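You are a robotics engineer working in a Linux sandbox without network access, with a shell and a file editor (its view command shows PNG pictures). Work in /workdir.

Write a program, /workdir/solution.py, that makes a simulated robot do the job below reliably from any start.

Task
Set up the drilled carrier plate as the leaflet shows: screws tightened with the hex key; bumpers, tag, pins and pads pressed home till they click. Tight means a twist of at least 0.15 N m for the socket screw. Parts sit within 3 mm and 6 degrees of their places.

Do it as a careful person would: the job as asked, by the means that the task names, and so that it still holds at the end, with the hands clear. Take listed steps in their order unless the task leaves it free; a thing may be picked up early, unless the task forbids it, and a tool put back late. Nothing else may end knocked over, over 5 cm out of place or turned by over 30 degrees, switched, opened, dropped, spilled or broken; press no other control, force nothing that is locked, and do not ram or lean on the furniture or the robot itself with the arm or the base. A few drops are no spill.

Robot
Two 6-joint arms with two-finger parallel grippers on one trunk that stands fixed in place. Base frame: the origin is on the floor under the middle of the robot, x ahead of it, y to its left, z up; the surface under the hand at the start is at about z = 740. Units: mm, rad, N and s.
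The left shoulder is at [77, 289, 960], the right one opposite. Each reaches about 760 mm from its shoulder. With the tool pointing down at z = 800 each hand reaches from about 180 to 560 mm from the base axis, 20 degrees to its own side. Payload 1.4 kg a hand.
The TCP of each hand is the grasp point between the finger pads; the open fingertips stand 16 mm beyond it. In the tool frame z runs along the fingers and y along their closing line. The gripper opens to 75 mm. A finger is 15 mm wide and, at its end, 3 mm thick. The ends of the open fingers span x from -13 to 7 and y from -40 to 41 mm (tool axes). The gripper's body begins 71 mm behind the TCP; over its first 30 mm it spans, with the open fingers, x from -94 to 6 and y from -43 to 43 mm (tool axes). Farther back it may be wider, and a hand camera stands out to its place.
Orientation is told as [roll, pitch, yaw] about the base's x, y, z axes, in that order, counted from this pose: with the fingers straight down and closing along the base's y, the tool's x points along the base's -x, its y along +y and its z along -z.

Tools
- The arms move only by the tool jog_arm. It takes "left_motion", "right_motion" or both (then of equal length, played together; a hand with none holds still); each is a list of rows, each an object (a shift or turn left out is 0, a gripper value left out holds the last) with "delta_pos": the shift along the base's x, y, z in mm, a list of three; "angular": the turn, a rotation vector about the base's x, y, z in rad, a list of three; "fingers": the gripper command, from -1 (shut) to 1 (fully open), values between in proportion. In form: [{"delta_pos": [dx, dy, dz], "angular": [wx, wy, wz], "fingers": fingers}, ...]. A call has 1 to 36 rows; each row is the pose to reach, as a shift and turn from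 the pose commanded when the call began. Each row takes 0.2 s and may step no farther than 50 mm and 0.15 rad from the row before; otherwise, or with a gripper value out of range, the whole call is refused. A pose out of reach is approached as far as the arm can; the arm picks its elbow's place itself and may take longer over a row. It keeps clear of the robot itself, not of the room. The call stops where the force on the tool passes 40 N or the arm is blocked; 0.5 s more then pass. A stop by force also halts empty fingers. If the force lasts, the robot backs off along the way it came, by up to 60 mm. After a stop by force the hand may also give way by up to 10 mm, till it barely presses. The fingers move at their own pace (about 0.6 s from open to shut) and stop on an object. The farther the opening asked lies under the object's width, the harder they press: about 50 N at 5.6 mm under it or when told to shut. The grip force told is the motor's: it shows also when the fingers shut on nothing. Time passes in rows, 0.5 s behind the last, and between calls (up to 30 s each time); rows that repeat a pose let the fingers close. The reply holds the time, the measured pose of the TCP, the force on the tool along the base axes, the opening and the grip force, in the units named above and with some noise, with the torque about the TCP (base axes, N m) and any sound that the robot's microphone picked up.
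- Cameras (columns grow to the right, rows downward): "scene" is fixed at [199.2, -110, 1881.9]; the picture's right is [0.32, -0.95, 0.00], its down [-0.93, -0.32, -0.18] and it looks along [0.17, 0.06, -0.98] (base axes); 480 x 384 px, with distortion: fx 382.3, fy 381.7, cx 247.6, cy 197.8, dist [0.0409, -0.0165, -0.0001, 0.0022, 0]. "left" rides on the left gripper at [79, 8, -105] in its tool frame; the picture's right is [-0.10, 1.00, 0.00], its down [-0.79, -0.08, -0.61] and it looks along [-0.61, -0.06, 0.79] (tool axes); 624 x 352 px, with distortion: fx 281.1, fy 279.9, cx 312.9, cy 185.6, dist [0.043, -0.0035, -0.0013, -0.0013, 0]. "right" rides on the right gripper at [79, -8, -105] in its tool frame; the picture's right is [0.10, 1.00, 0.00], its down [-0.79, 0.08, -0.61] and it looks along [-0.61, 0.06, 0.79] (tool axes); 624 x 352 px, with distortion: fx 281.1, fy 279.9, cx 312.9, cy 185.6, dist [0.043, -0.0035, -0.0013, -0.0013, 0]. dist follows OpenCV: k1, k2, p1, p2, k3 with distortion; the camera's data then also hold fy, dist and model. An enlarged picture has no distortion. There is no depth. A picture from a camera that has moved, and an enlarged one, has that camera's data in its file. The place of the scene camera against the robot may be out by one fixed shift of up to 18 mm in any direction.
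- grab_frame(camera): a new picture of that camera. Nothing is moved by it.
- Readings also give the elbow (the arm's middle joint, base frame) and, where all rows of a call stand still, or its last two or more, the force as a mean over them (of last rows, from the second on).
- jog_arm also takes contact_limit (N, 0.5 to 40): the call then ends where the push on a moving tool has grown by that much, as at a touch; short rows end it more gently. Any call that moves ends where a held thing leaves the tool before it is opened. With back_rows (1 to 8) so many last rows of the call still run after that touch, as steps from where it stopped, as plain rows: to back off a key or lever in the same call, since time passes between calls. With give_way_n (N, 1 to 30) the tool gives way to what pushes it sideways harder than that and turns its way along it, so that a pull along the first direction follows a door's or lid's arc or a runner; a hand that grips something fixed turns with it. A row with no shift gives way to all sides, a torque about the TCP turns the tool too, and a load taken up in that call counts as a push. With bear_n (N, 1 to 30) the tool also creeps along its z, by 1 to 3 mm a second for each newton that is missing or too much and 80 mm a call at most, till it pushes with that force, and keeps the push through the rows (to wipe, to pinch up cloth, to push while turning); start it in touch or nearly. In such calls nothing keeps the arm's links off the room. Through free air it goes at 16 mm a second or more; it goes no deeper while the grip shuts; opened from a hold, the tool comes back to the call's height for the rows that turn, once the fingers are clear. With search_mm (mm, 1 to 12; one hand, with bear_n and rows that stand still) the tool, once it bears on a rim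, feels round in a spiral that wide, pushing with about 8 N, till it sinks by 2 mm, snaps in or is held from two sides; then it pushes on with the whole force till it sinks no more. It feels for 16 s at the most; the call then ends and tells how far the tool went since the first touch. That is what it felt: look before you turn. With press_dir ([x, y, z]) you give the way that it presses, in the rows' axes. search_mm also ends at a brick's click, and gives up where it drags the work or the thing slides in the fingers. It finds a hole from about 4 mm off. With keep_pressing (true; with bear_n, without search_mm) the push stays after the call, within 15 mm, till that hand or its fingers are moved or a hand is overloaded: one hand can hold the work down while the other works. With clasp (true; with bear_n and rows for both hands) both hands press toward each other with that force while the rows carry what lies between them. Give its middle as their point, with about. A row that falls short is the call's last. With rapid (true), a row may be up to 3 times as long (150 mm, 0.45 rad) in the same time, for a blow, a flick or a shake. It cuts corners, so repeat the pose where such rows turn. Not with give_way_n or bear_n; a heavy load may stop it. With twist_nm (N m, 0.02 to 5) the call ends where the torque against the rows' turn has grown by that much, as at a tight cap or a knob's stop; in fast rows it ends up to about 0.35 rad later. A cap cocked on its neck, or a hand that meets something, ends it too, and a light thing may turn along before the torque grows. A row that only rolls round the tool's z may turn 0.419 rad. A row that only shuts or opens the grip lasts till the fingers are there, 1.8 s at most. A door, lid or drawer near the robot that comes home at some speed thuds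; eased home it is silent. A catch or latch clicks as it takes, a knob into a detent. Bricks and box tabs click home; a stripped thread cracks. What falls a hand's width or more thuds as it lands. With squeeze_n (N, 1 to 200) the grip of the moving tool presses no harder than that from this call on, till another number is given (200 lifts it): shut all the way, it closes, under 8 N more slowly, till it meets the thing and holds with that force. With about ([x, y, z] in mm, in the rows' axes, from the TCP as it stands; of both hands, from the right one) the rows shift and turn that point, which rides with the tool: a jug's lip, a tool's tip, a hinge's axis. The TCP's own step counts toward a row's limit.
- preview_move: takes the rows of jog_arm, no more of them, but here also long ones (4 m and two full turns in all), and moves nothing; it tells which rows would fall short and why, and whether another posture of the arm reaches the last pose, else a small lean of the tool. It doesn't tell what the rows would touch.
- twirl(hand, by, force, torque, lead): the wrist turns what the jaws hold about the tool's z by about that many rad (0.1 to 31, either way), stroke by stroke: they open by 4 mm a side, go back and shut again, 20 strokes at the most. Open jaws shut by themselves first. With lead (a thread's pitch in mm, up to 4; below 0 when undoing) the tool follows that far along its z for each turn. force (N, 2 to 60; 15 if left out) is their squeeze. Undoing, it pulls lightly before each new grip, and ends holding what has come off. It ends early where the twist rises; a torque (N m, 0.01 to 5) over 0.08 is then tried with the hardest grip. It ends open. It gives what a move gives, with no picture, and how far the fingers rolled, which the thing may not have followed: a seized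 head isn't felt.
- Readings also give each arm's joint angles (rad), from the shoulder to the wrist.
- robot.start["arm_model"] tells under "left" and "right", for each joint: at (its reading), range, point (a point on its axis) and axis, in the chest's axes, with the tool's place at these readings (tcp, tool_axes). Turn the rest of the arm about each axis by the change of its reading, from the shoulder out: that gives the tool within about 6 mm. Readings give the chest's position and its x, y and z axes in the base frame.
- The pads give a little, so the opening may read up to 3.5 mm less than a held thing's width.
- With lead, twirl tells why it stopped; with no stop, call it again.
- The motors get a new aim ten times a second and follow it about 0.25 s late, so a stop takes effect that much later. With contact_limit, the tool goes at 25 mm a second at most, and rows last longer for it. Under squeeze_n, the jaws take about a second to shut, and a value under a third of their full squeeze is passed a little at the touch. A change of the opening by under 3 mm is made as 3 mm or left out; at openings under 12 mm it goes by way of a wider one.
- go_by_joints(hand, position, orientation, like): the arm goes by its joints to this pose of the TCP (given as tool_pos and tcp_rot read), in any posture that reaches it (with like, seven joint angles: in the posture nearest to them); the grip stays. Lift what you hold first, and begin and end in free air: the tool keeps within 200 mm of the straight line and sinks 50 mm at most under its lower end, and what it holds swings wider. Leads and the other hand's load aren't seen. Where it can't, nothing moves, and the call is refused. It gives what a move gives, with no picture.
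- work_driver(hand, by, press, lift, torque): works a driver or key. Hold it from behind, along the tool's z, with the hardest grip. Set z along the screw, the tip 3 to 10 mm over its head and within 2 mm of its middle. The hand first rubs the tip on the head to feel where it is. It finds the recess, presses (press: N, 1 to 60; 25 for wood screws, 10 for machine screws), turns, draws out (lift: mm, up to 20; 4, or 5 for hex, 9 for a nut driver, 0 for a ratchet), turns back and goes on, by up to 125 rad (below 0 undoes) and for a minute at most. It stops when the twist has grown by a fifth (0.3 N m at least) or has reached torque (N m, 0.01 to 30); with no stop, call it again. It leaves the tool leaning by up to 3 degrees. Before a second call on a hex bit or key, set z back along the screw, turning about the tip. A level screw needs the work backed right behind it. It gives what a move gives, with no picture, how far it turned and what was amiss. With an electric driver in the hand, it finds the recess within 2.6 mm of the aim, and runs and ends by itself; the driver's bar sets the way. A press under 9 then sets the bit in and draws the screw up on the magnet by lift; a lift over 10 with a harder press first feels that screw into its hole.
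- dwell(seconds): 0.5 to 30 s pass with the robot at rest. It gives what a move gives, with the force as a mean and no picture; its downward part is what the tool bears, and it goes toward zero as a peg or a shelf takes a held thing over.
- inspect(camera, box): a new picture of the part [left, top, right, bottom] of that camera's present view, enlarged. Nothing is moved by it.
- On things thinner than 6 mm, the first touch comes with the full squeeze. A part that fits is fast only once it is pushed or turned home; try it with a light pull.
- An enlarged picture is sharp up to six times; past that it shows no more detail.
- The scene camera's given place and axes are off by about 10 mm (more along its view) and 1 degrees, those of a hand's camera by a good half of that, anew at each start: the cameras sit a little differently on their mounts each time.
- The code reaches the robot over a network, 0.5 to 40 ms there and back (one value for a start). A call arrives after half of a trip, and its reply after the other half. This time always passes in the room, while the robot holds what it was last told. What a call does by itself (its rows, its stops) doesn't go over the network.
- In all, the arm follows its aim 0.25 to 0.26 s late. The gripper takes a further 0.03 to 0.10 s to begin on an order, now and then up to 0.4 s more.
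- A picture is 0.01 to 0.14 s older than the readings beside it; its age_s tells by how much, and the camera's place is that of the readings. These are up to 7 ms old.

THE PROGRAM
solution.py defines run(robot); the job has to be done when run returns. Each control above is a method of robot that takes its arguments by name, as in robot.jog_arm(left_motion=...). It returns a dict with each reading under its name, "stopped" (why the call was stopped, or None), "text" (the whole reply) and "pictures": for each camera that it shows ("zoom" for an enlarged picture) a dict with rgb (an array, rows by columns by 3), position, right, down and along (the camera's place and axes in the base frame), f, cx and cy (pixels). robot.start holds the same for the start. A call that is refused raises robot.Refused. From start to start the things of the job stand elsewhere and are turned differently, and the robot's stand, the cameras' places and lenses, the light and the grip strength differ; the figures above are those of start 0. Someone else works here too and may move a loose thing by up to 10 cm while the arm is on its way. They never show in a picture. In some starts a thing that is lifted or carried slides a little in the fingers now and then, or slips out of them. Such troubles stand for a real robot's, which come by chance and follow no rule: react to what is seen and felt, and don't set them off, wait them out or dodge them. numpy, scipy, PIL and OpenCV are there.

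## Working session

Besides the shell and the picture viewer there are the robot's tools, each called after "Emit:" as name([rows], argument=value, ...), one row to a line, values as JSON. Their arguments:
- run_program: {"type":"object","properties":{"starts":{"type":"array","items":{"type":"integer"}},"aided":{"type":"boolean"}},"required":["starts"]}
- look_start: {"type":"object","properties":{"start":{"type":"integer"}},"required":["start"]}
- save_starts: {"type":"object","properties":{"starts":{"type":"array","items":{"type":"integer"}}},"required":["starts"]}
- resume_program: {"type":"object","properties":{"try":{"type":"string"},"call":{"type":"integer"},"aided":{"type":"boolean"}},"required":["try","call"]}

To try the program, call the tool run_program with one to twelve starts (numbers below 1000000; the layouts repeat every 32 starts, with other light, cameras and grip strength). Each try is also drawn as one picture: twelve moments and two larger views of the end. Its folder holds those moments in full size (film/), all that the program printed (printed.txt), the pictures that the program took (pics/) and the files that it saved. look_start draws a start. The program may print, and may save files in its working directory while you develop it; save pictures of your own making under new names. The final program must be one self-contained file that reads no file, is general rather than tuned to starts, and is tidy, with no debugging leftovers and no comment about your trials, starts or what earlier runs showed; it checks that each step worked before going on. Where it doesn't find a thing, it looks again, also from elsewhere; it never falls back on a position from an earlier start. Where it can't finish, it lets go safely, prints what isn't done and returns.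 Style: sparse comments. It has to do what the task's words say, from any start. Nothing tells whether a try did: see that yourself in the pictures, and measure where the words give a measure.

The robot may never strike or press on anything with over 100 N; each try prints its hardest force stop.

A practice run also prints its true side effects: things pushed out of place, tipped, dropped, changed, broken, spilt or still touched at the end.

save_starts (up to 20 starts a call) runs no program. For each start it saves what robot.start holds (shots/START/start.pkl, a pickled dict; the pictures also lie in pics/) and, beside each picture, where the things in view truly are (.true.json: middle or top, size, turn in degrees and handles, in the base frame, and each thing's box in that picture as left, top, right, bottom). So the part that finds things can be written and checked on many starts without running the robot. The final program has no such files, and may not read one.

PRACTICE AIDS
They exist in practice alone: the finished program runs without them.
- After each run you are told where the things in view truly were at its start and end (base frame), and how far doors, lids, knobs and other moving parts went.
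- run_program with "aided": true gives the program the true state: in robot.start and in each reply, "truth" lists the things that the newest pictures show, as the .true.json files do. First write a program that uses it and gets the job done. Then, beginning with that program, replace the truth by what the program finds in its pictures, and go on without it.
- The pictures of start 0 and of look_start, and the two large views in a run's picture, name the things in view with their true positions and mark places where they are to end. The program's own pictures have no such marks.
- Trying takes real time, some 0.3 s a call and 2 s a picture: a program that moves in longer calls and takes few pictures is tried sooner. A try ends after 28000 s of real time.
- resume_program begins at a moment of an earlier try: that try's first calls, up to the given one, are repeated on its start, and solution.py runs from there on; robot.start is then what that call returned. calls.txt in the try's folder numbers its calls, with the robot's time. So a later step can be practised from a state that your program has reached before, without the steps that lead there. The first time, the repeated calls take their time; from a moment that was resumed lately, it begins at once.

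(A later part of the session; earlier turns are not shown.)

```bash
cd /workdir; wc -l src/*.py dev/*.py
```

```text
    98 src/a_geom.py
   284 src/b_shapes.py
   186 src/c_vision.py
   292 src/d_arm.py
    69 src/e_plate.py
   242 src/f_world.py
   310 src/g_plan.py
   180 src/h_moves.py
   149 src/i_hands.py
    59 src/j_fit.py
    65 dev/base.py
    29 dev/cal0.py
    34 dev/drive.py
    34 dev/drive_ins.py
    62 dev/ex5.py
    15 dev/fing.py
    52 dev/harness.py
    12 dev/let.py
    62 dev/lib.py
    21 dev/pfit.py
    12 dev/plot.py
     7 dev/show.py
    17 dev/t1.py
    18 dev/t10.py
    58 dev/t11.py
    18 dev/t12.py
    13 dev/t13.py
     7 dev/t14.py
     6 dev/t15.py
    23 dev/t2.py
    12 dev/t20.py
    10 dev/t21.py
     5 dev/t22.py
    28 dev/t23.py
    18 dev/t24.py
    11 dev/t25.py
    30 dev/t26.py
    16 dev/t27.py
    10 dev/t28.py
    21 dev/t3.py
    36 dev/t30.py
    11 dev/t31.py
    15 dev/t4.py
    52 dev/t40.py
    16 dev/t41.py
    31 dev/t42.py
    62 dev/t5.py
     9 dev/t6.py
    13 dev/t7.py
    10 dev/t8.py
    16 dev/t9.py
    12 dev/vw.py
  2878 total
```

```bash
cd /workdir; cat src/a_geom.py src/d_arm.py
```

```text
"""Sets up the drilled carrier plate: guides, screws, bumpers, tag, pins, posts and pads. Units: mm, rad, N."""
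import functools
import itertools
import re

import cv2
import numpy as np
from scipy.optimize import least_squares
from scipy.spatial import ConvexHull
from scipy.spatial.transform import Rotation

cv2.setNumThreads(1)
norm = np.linalg.norm
EX, EY, EZ = np.eye(3)
DOWN = np.diag([-1.0, 1.0, -1.0])


# ---------------------------------------------------------------- geometry

def unit(v):
    v = np.asarray(v, float)
    return v / np.maximum(norm(v, axis=-1, keepdims=True), 1e-9)


def rot(v):
    return cv2.Rodrigues(np.asarray(v, float))[0]


def rotvec(R):
    return Rotation.from_matrix(R[:3, :3]).as_rotvec()


def rx(a):
    c, s = np.cos(a), np.sin(a)
    return np.array([[1, 0, 0], [0, c, -s], [0, s, c]])


def ry(a):
    c, s = np.cos(a), np.sin(a)
    return np.array([[c, 0, s], [0, 1, 0], [-s, 0, c]])


def rz(a):
    c, s = np.cos(a), np.sin(a)
    return np.array([[c, -s, 0], [s, c, 0], [0, 0, 1]])


def frame(R=np.eye(3), p=(0, 0, 0)):
    M = np.eye(4)
    M[:3, :3] = R
    M[:3, 3] = p
    return M


def shift(*p):
    return frame(p=p if len(p) == 3 else p[0])


def inv(M):
    return frame(M[:3, :3].T, -M[:3, :3].T @ M[:3, 3])


def apply(M, P):
    return np.asarray(P, float) @ M[:3, :3].T + M[:3, 3]


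def twist(x):
    return frame(rot(x[3:]), x[:3])


def untwist(M):
    return np.r_[M[:3, 3], rotvec(M)]


def angle(a, b):
    return float(np.arccos(np.clip(unit(a) @ unit(b), -1, 1)))


def wrap(a):
    return (a + np.pi) % (2 * np.pi) - np.pi


def swing(a, b):
    """The smallest rotation that takes direction a to direction b."""
    axis = np.cross(unit(a), unit(b))
    if norm(axis) < 1e-9:
        axis = np.cross(a, EX if abs(unit(a)[0]) < 0.9 else EY)
    return rot(unit(axis) * angle(a, b))


def heading(v):
    return float(np.arctan2(v[1], v[0]))


def circle(x, y, r, n):
    a = np.arange(n) * 2 * np.pi / n
    return np.c_[x + r * np.cos(a), y + r * np.sin(a)]



# ---------------------------------------------------------------- arms

class Trouble(Exception):
    """A step did not work."""


BASES = {'left': np.array([60.0, 300, 960]), 'right': np.array([60.0, -300, 960])}
UPPER_ARM, FOREARM, FOREARM_RISE = 264.0, np.hypot(245, 60), np.arctan2(60, 245)
JOINT_LOW = np.array([-2.0, -1.536, -1.12, -3.107, -1.536, -2.06])
JOINT_HIGH = np.array([2.0, 2.059, 1.483, -0.035, 1.536, 2.06])
JOINT_AXES = (2, 1, 1, 1, 0, 2)
STIFFNESS = np.array([80.0, 80, 80, 10, 10, 10])
PLAY = np.array([2.2, 0, 0, 0, 1.5, 1.3]) / 1000
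FRICTION_LAG = np.array([2.5, 5, 5, 6, 3, 2.5]) / 1000 + PLAY
FLEX = np.array([1, 1.05, 1.3, 6, 5, 5]) / 1000
LINK_MASSES = ((1.47, (0, 0, 132)), (0.98, (122, 0, 54)), (0.47, (0, 0, -55)), (0.4, (0, 0, -5)), (0.6, (0, 0, -80)))
FLANGE = frame(DOWN, (-44, 0, -166.3))
# Doubt of the reading errors: joint offsets, flex under gravity, twist of the base, twist of the tool.
ERROR_DOUBT = np.r_[[0.04] * 6, 0.0005, 0.0015, 0.002, 0.003, 5, 5, 6, 0.012, 0.012, 0.002, 1.5, 1.5, 2.5, 0.01, 0.01, 0.01]


def links(q):
    frames = [frame(rz(q[0]))]
    for R, p in ((ry(q[1]), (20, 0, 0)), (ry(q[2]), (0, 0, 264)), (ry(q[3]), (245, 0, 60)), (rx(q[4]), (0, 0, -74)),
                 (rz(q[5]), (0, 0, 0))):
        frames.append(frames[-1] @ frame(R, p))
    return frames


def forward(q):
    return links(q)[-1] @ FLANGE


def backward(M):
    """Joint angles for one tool pose or a stack of them, counted from the arm's base."""
    x, z = M[..., :3, 0], M[..., :3, 2]
    w = M[..., :3, 3] - 166.3 * z - 44 * x
    yaw = np.arctan2(w[..., 1], w[..., 0])
    out = np.stack([np.cos(yaw), np.sin(yaw), 0 * yaw], -1)
    side = np.arcsin(np.clip(z[..., 1] * out[..., 0] - z[..., 0] * out[..., 1], -1, 1))
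    tilt = np.arctan2((z * out).sum(-1), -z[..., 2])
    r, h = np.hypot(w[..., 0], w[..., 1]) - 20 - 74 * np.sin(tilt), w[..., 2] + 74 * np.cos(tilt)
    d = np.hypot(r, h)
    shoulder = np.pi / 2 - np.arctan2(h, r) - np.arccos(np.clip((UPPER_ARM ** 2 + d * d - FOREARM ** 2) / (2 * UPPER_ARM * d), -1, 1))
    elbow = np.pi / 2 + FOREARM_RISE - np.arccos(np.clip((UPPER_ARM ** 2 + FOREARM ** 2 - d * d) / (2 * UPPER_ARM * FOREARM), -1, 1))
    ahead = out * np.cos(tilt)[..., None] + EZ * np.sin(tilt)[..., None]
    roll = np.arctan2(-(M[..., :3, 1] * ahead).sum(-1), -(x * ahead).sum(-1))
    return np.stack([yaw, shoulder, elbow, -tilt - shoulder - elbow, side, roll], -1)


def joint_slack(q):
    return np.minimum(q - JOINT_LOW, JOINT_HIGH - q).min(-1)


def joint_torques(q, point, force, torque=(0, 0, 0), upto=6):
    return np.array([(np.cross(point - F[:3, 3], force) / 1000 + torque) @ F[:3, a] * (j < upto)
                     for j, (F, a) in enumerate(zip(links(q), JOINT_AXES))])


def gravity_torques(q):
    frames = links(q)
    moment, mass, torques = np.zeros(3), 0.0, []
    for j in range(5, 0, -1):
        m, p = LINK_MASSES[j - 1]
        moment, mass = moment + m * apply(frames[j], p), mass + m
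        lever, axis = moment - mass * frames[j][:3, 3], frames[j][:3, JOINT_AXES[j]]
        torques.append(9.81e-3 * (lever[0] * axis[1] - lever[1] * axis[0]))
    return np.array(torques[:0:-1])


def between(A, B, s):
    return frame(rot(s * rotvec(B[:3, :3] @ A[:3, :3].T)) @ A[:3, :3], (1 - s) * A[:3, 3] + s * B[:3, 3])


def gap(A, B):
    return norm(A[:3, 3] - B[:3, 3]), norm(rotvec(A[:3, :3] @ B[:3, :3].T))


class Link:
    """The robot, with its latest readings."""

    def __init__(self, robot):
        self.robot, self.reply, self.heard = robot, robot.start, ''

    def call(self, name, **arguments):
        try:
            reply = getattr(self.robot, name)(**arguments)
        except self.robot.Refused as refusal:
            raise Trouble(f'{name} was refused: {refusal}')
        if 'left_tool_pos' in reply:
            self.reply = reply
        self.heard += ' '.join(re.findall('heard:.*', reply['text'].lower()))
        return reply


class Arm:
    """One arm. Poses are true ones in the base frame; joint angles are as the motors read them."""

    def __init__(self, link, name):
        self.link, self.name, self.base = link, name, BASES[name]
        self.mirror = np.array([1, np.sign(self.base[1]), 1])
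        self.sent = self.reading()
        self.first = View(link.reply['pictures'][name])
        self.eye = self.mount = inv(self.sent) @ self.first.told
        self.errors, self.local = np.zeros(len(ERROR_DOUBT)), np.eye(4)
        self.goal = self.motors = self.links = self.command = backward(shift(-self.base) @ self.sent)
        self.bias, self.sightings = np.zeros(6), []
        self.held = self.grip = self.span = self.wood = None

    def reading(self):
        reply = self.link.reply
        return frame(Rotation.from_euler('xyz', reply[self.name + '_tcp_rot']).as_matrix() @ DOWN, reply[self.name + '_tool_pos'])

    def track(self, reading):
        self.motors = backward(shift(-self.base) @ reading)
        self.links = np.clip(self.links, self.motors - PLAY, self.motors + PLAY)

    def joints(self):
        """Where the links stand, allowing for the play and the give of the gears."""
        return self.links - FLEX * STIFFNESS * (self.command - self.motors)

    def width(self):
        return self.link.reply[self.name + '_grip_width']

    def hand(self):
        return make_hand(round(self.width() * 2) / 2)

    def model(self, q, errors, torques=None):
        flex = (FLEX[1:5] + errors[6:10]) * (gravity_torques(q) if torques is None else torques)
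        return shift(self.base) @ twist(errors[10:16]) @ forward(q + errors[:6] + np.r_[0, flex, 0]) @ twist(errors[16:])

    def pose(self, q=None):
        return self.local @ self.model(self.joints() if q is None else q, self.errors)

    def rough(self, M):
        """Joint angles for a pose or a stack of poses, leaving out the flex."""
        root = self.local @ shift(self.base) @ twist(self.errors[10:16])
        return backward(inv(root) @ M @ inv(twist(self.errors[16:]))) - self.errors[:6]

    def solve(self, M):
        q = rough = self.rough(M)
        for _ in range(2):
            q = rough - np.r_[0, (FLEX[1:5] + self.errors[6:10]) * gravity_torques(q), 0]
        return q

    def aimed(self, radius, z, bearing, tilt, roll=0.0):
        return frame(rz(bearing) @ ry(-tilt) @ rz(roll) @ DOWN, self.base * (1, 1, 0) + rz(bearing) @ (radius, 0, z))

    def play(self, joints, width=None, **options):
        for start in range(0, len(joints), 36):
            poses = [shift(self.base) @ forward(q) for q in joints[start:start + 36]]
            rows = [{'delta_pos': (M[:3, 3] - self.sent[:3, 3]).tolist(),
                     'angular': rotvec(M[:3, :3] @ self.sent[:3, :3].T).tolist()} for M in poses]
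            if width is not None:
                rows[0]['fingers'] = float(np.clip(width / 37.5 - 1, -1, 1))
            reply = self.link.call('jog_arm', **{self.name + '_motion': rows}, **options)
            self.sent, self.command = poses[-1], joints[start + len(poses) - 1]
            for q in joints[start:start + 36]:
                self.links = np.where(abs(q - self.command) > 0.02, q, self.links)
            self.track(self.reading())
            if reply['stopped']:
                self.sent, self.goal, self.command, self.bias = self.reading(), self.motors, self.motors, np.zeros(6)
                raise Trouble(reply['stopped'])

    def glide(self, path, step=35.0, turn=0.12, rest=1, width=None, **options):
        """Command the joints along a path, easing in and out."""
        path = np.array([self.command, *path])
        fine = np.vstack([path[:1]] + [np.linspace(a, b, int(abs(b - a).max() / 0.1) + 2)[1:] for a, b in zip(path, path[1:])])
        poses = [forward(q) for q in fine]
        cost = [max(d / step, a / turn, abs(j).max() / (1.5 * turn), 1e-6)
                for (d, a), j in zip(map(gap, poses, poses[1:]), np.diff(fine, axis=0))]
        along = np.r_[0, np.cumsum(cost)]
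        pace = np.ones(1)
        while pace.sum() < along[-1]:
            count = np.arange(len(pace) + 1)
            pace = np.minimum(1, 0.4 * (1 + np.minimum(count, count[::-1])))
        marks = np.cumsum(pace) / pace.sum() * along[-1]
        rows = np.stack([np.interp(marks, along, column) for column in fine.T], 1)
        self.play([*rows, *[rows[-1]] * rest], width, **options)

    def follow(self, path, **options):
        motion = path[-1] - (path[-2] if len(path) > 1 else self.goal)
        self.bias = 0.8 * FRICTION_LAG * np.tanh(motion / 0.004) + self.bias * np.exp(-abs(path[-1] - self.goal) / 0.004)
        self.glide([q + self.bias for q in path], **options)
        self.goal = path[-1]

    def line(self, M, step=20.0, **options):
        start = self.pose(self.goal)
        distance, turn = gap(start, M)
        count = int(max(distance / 10, turn / 0.06)) + 1
        path = [self.solve(between(start, M, (i + 1) / count)) for i in range(count)]
        if joint_slack(np.array(path)).min() < 0:
            raise Trouble('a straight move leaves the reach of the arm')
        self.follow(path, step=step, **options)

    def settle(self, M, tolerance=0.5, point=(0, 0, 0), tries=6):
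        """Trim the command until this point of the tool stands where pose M puts it."""
        goal = self.solve(M)
        self.goal, self.bias = goal, self.bias + self.goal - goal
        for _ in range(tries):
            now = self.pose()
            miss = (apply(now, point) - apply(M, point)) * (1, 1, 0.6)
            if norm(miss) < tolerance and gap(now, M)[1] < 0.012 * max(1, 2 * tolerance):
                return True
            self.bias = np.clip(self.bias + 0.85 * (goal - self.joints()), -0.06, 0.06)
            self.glide([goal + self.bias], step=10)
        return False

    def bear(self, M, force, point, torque=(0, 0, 0), step=15.0):
        """Aim at pose M and add the joint offsets that make this point of the tool push with the force."""
        self.goal = self.solve(M)
        push = joint_torques(self.goal, apply(forward(self.goal), point), force, np.array(torque)) * (1 / STIFFNESS + FLEX)
        aim = np.clip(self.goal + self.bias + push, JOINT_LOW + 0.02, JOINT_HIGH - 0.02)
        if max(abs(push).max(), abs(self.command - self.motors).max()) < 0.13:
            return self.glide([aim], step=step, turn=0.08, rest=2)
        for q in np.linspace(self.command, aim, int(abs(aim - self.command).max() / 0.04) + 2)[1:]:
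            self.play([q])

    def fingers(self, width, squeeze=200):
        self.play([self.command], width, squeeze_n=squeeze)

    def look(self, points=None, least=104):
        """A picture, enlarged to the given points of the room if any."""
        if points is None:
            view = View(self.link.call('grab_frame', camera=self.name)['pictures'][self.name])
        else:
            seen = apply(inv(self.pose() @ self.eye), points)
            seen = np.c_[(seen[:, :2] / np.maximum(seen[:, 2:], 10)).clip(-1.3, 1.3), np.ones(len(seen))]
            uv = cv2.projectPoints(seen, np.zeros(3), np.zeros(3), *self.first.lens)[0][:, 0].clip(0, self.first.size)
            size = self.first.size * min(1, max(least / self.first.size[0], (np.ptp(uv, axis=0) / self.first.size).max()))
            corner = ((uv.min(0) + uv.max(0) - size) / 2).clip(0, self.first.size - size)
            view = View(self.link.call('inspect', camera=self.name, box=[int(v) for v in (*corner, *(corner + size))])['pictures']['zoom'])
        self.track(view.told @ inv(self.mount))
        view.joints, view.arm, view.hand = self.joints(), self, self.hand()
        self.place(view)
        return view

    def place(self, view):
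        view.tool = self.pose(view.joints)
        view.pose = view.tool @ self.eye

    def find_fingers(self):
        """Measure where the camera sits on the gripper, from the fingers in its picture."""
        self.link.call('dwell', seconds=0.5)
        view, hand = self.look(), self.hand()
        self.mount = inv(self.reading()) @ view.told
        rough = max((fit(hand, shift(self.mount[:3, 2] * d), [(view, self.mount)], [5, 5, 5, 0.01, 0.01, 0.01], self.mount)
                     for d in (-12, 0, 12)), key=lambda f: f.score)
        if rough.score < 0.65:
            return False
        self.eye = inv(rough.pose) @ self.mount
        shots = [(self.look(apply(self.pose(), box(-5, 5, y - 8, y + 8, -28, 22))), self.mount) for y in (-40, 40)]
        fine = fit(hand, rough.pose, shots + [(view, self.mount)], [1.5, 1.5, 1.5, 0.008, 0.008, 0.008], search=False)
        self.eye = inv(fine.pose) @ self.mount
        return fine.score > 0.62

    def viewing(self, spot, R, distance, ray=(0, -0.25, 1)):
        """The tool pose of orientation R from which the camera sees the spot along this ray."""
        camera = frame(R) @ self.eye
        return frame(R, spot - camera[:3, 3] - distance * camera[:3, :3] @ unit(ray))

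    def add_sighting(self, view, found, pivot):
        doubt = 3 * found.cov + np.diag(np.square([0.4, 0.4, 0.4, 0.003, 0.003, 0.003]))
        self.sightings.append((view.joints, gravity_torques(view.joints), inv(view.pose) @ found.pose @ pivot, inv(pivot),
                               np.linalg.inv(np.linalg.cholesky(doubt))))

    def misfit(self, errors, plate):
        misses = []
        for q, torques, seen, pivot, weight in self.sightings:
            D = pivot @ inv(plate) @ self.model(q, errors, torques) @ self.eye @ seen
            miss = weight @ np.r_[D[:3, 3], (D - D.T)[(2, 0, 1), (1, 2, 0)] / 2]
            misses.append(miss / (1 + miss @ miss / 30) ** 0.25 if len(self.sightings) > 3 else miss)
        return np.concatenate(misses + [errors / ERROR_DOUBT])


def calibrate(arms, plate, fixed=False):
    """Fit the arms' reading errors, and unless fixed the plate's place, to all sightings of the plate."""
    count = len(ERROR_DOUBT)

    def moved(x):
        return plate if fixed else plate @ frame(rz(x[-1]), (x[-3], x[-2], 0))

    def misfit(x):
        return np.concatenate([arm.misfit(x[i * count:(i + 1) * count], moved(x)) for i, arm in enumerate(arms)] + [x[-3:] / 50])

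    scale = np.r_[np.tile(ERROR_DOUBT, len(arms)), 10, 10, 0.03]
    x = least_squares(misfit, np.r_[np.concatenate([arm.errors for arm in arms]), 0, 0, 0], x_scale=scale, max_nfev=5).x
    for i, arm in enumerate(arms):
        arm.errors, arm.local = x[i * count:(i + 1) * count], np.eye(4)
    return moved(x)
```

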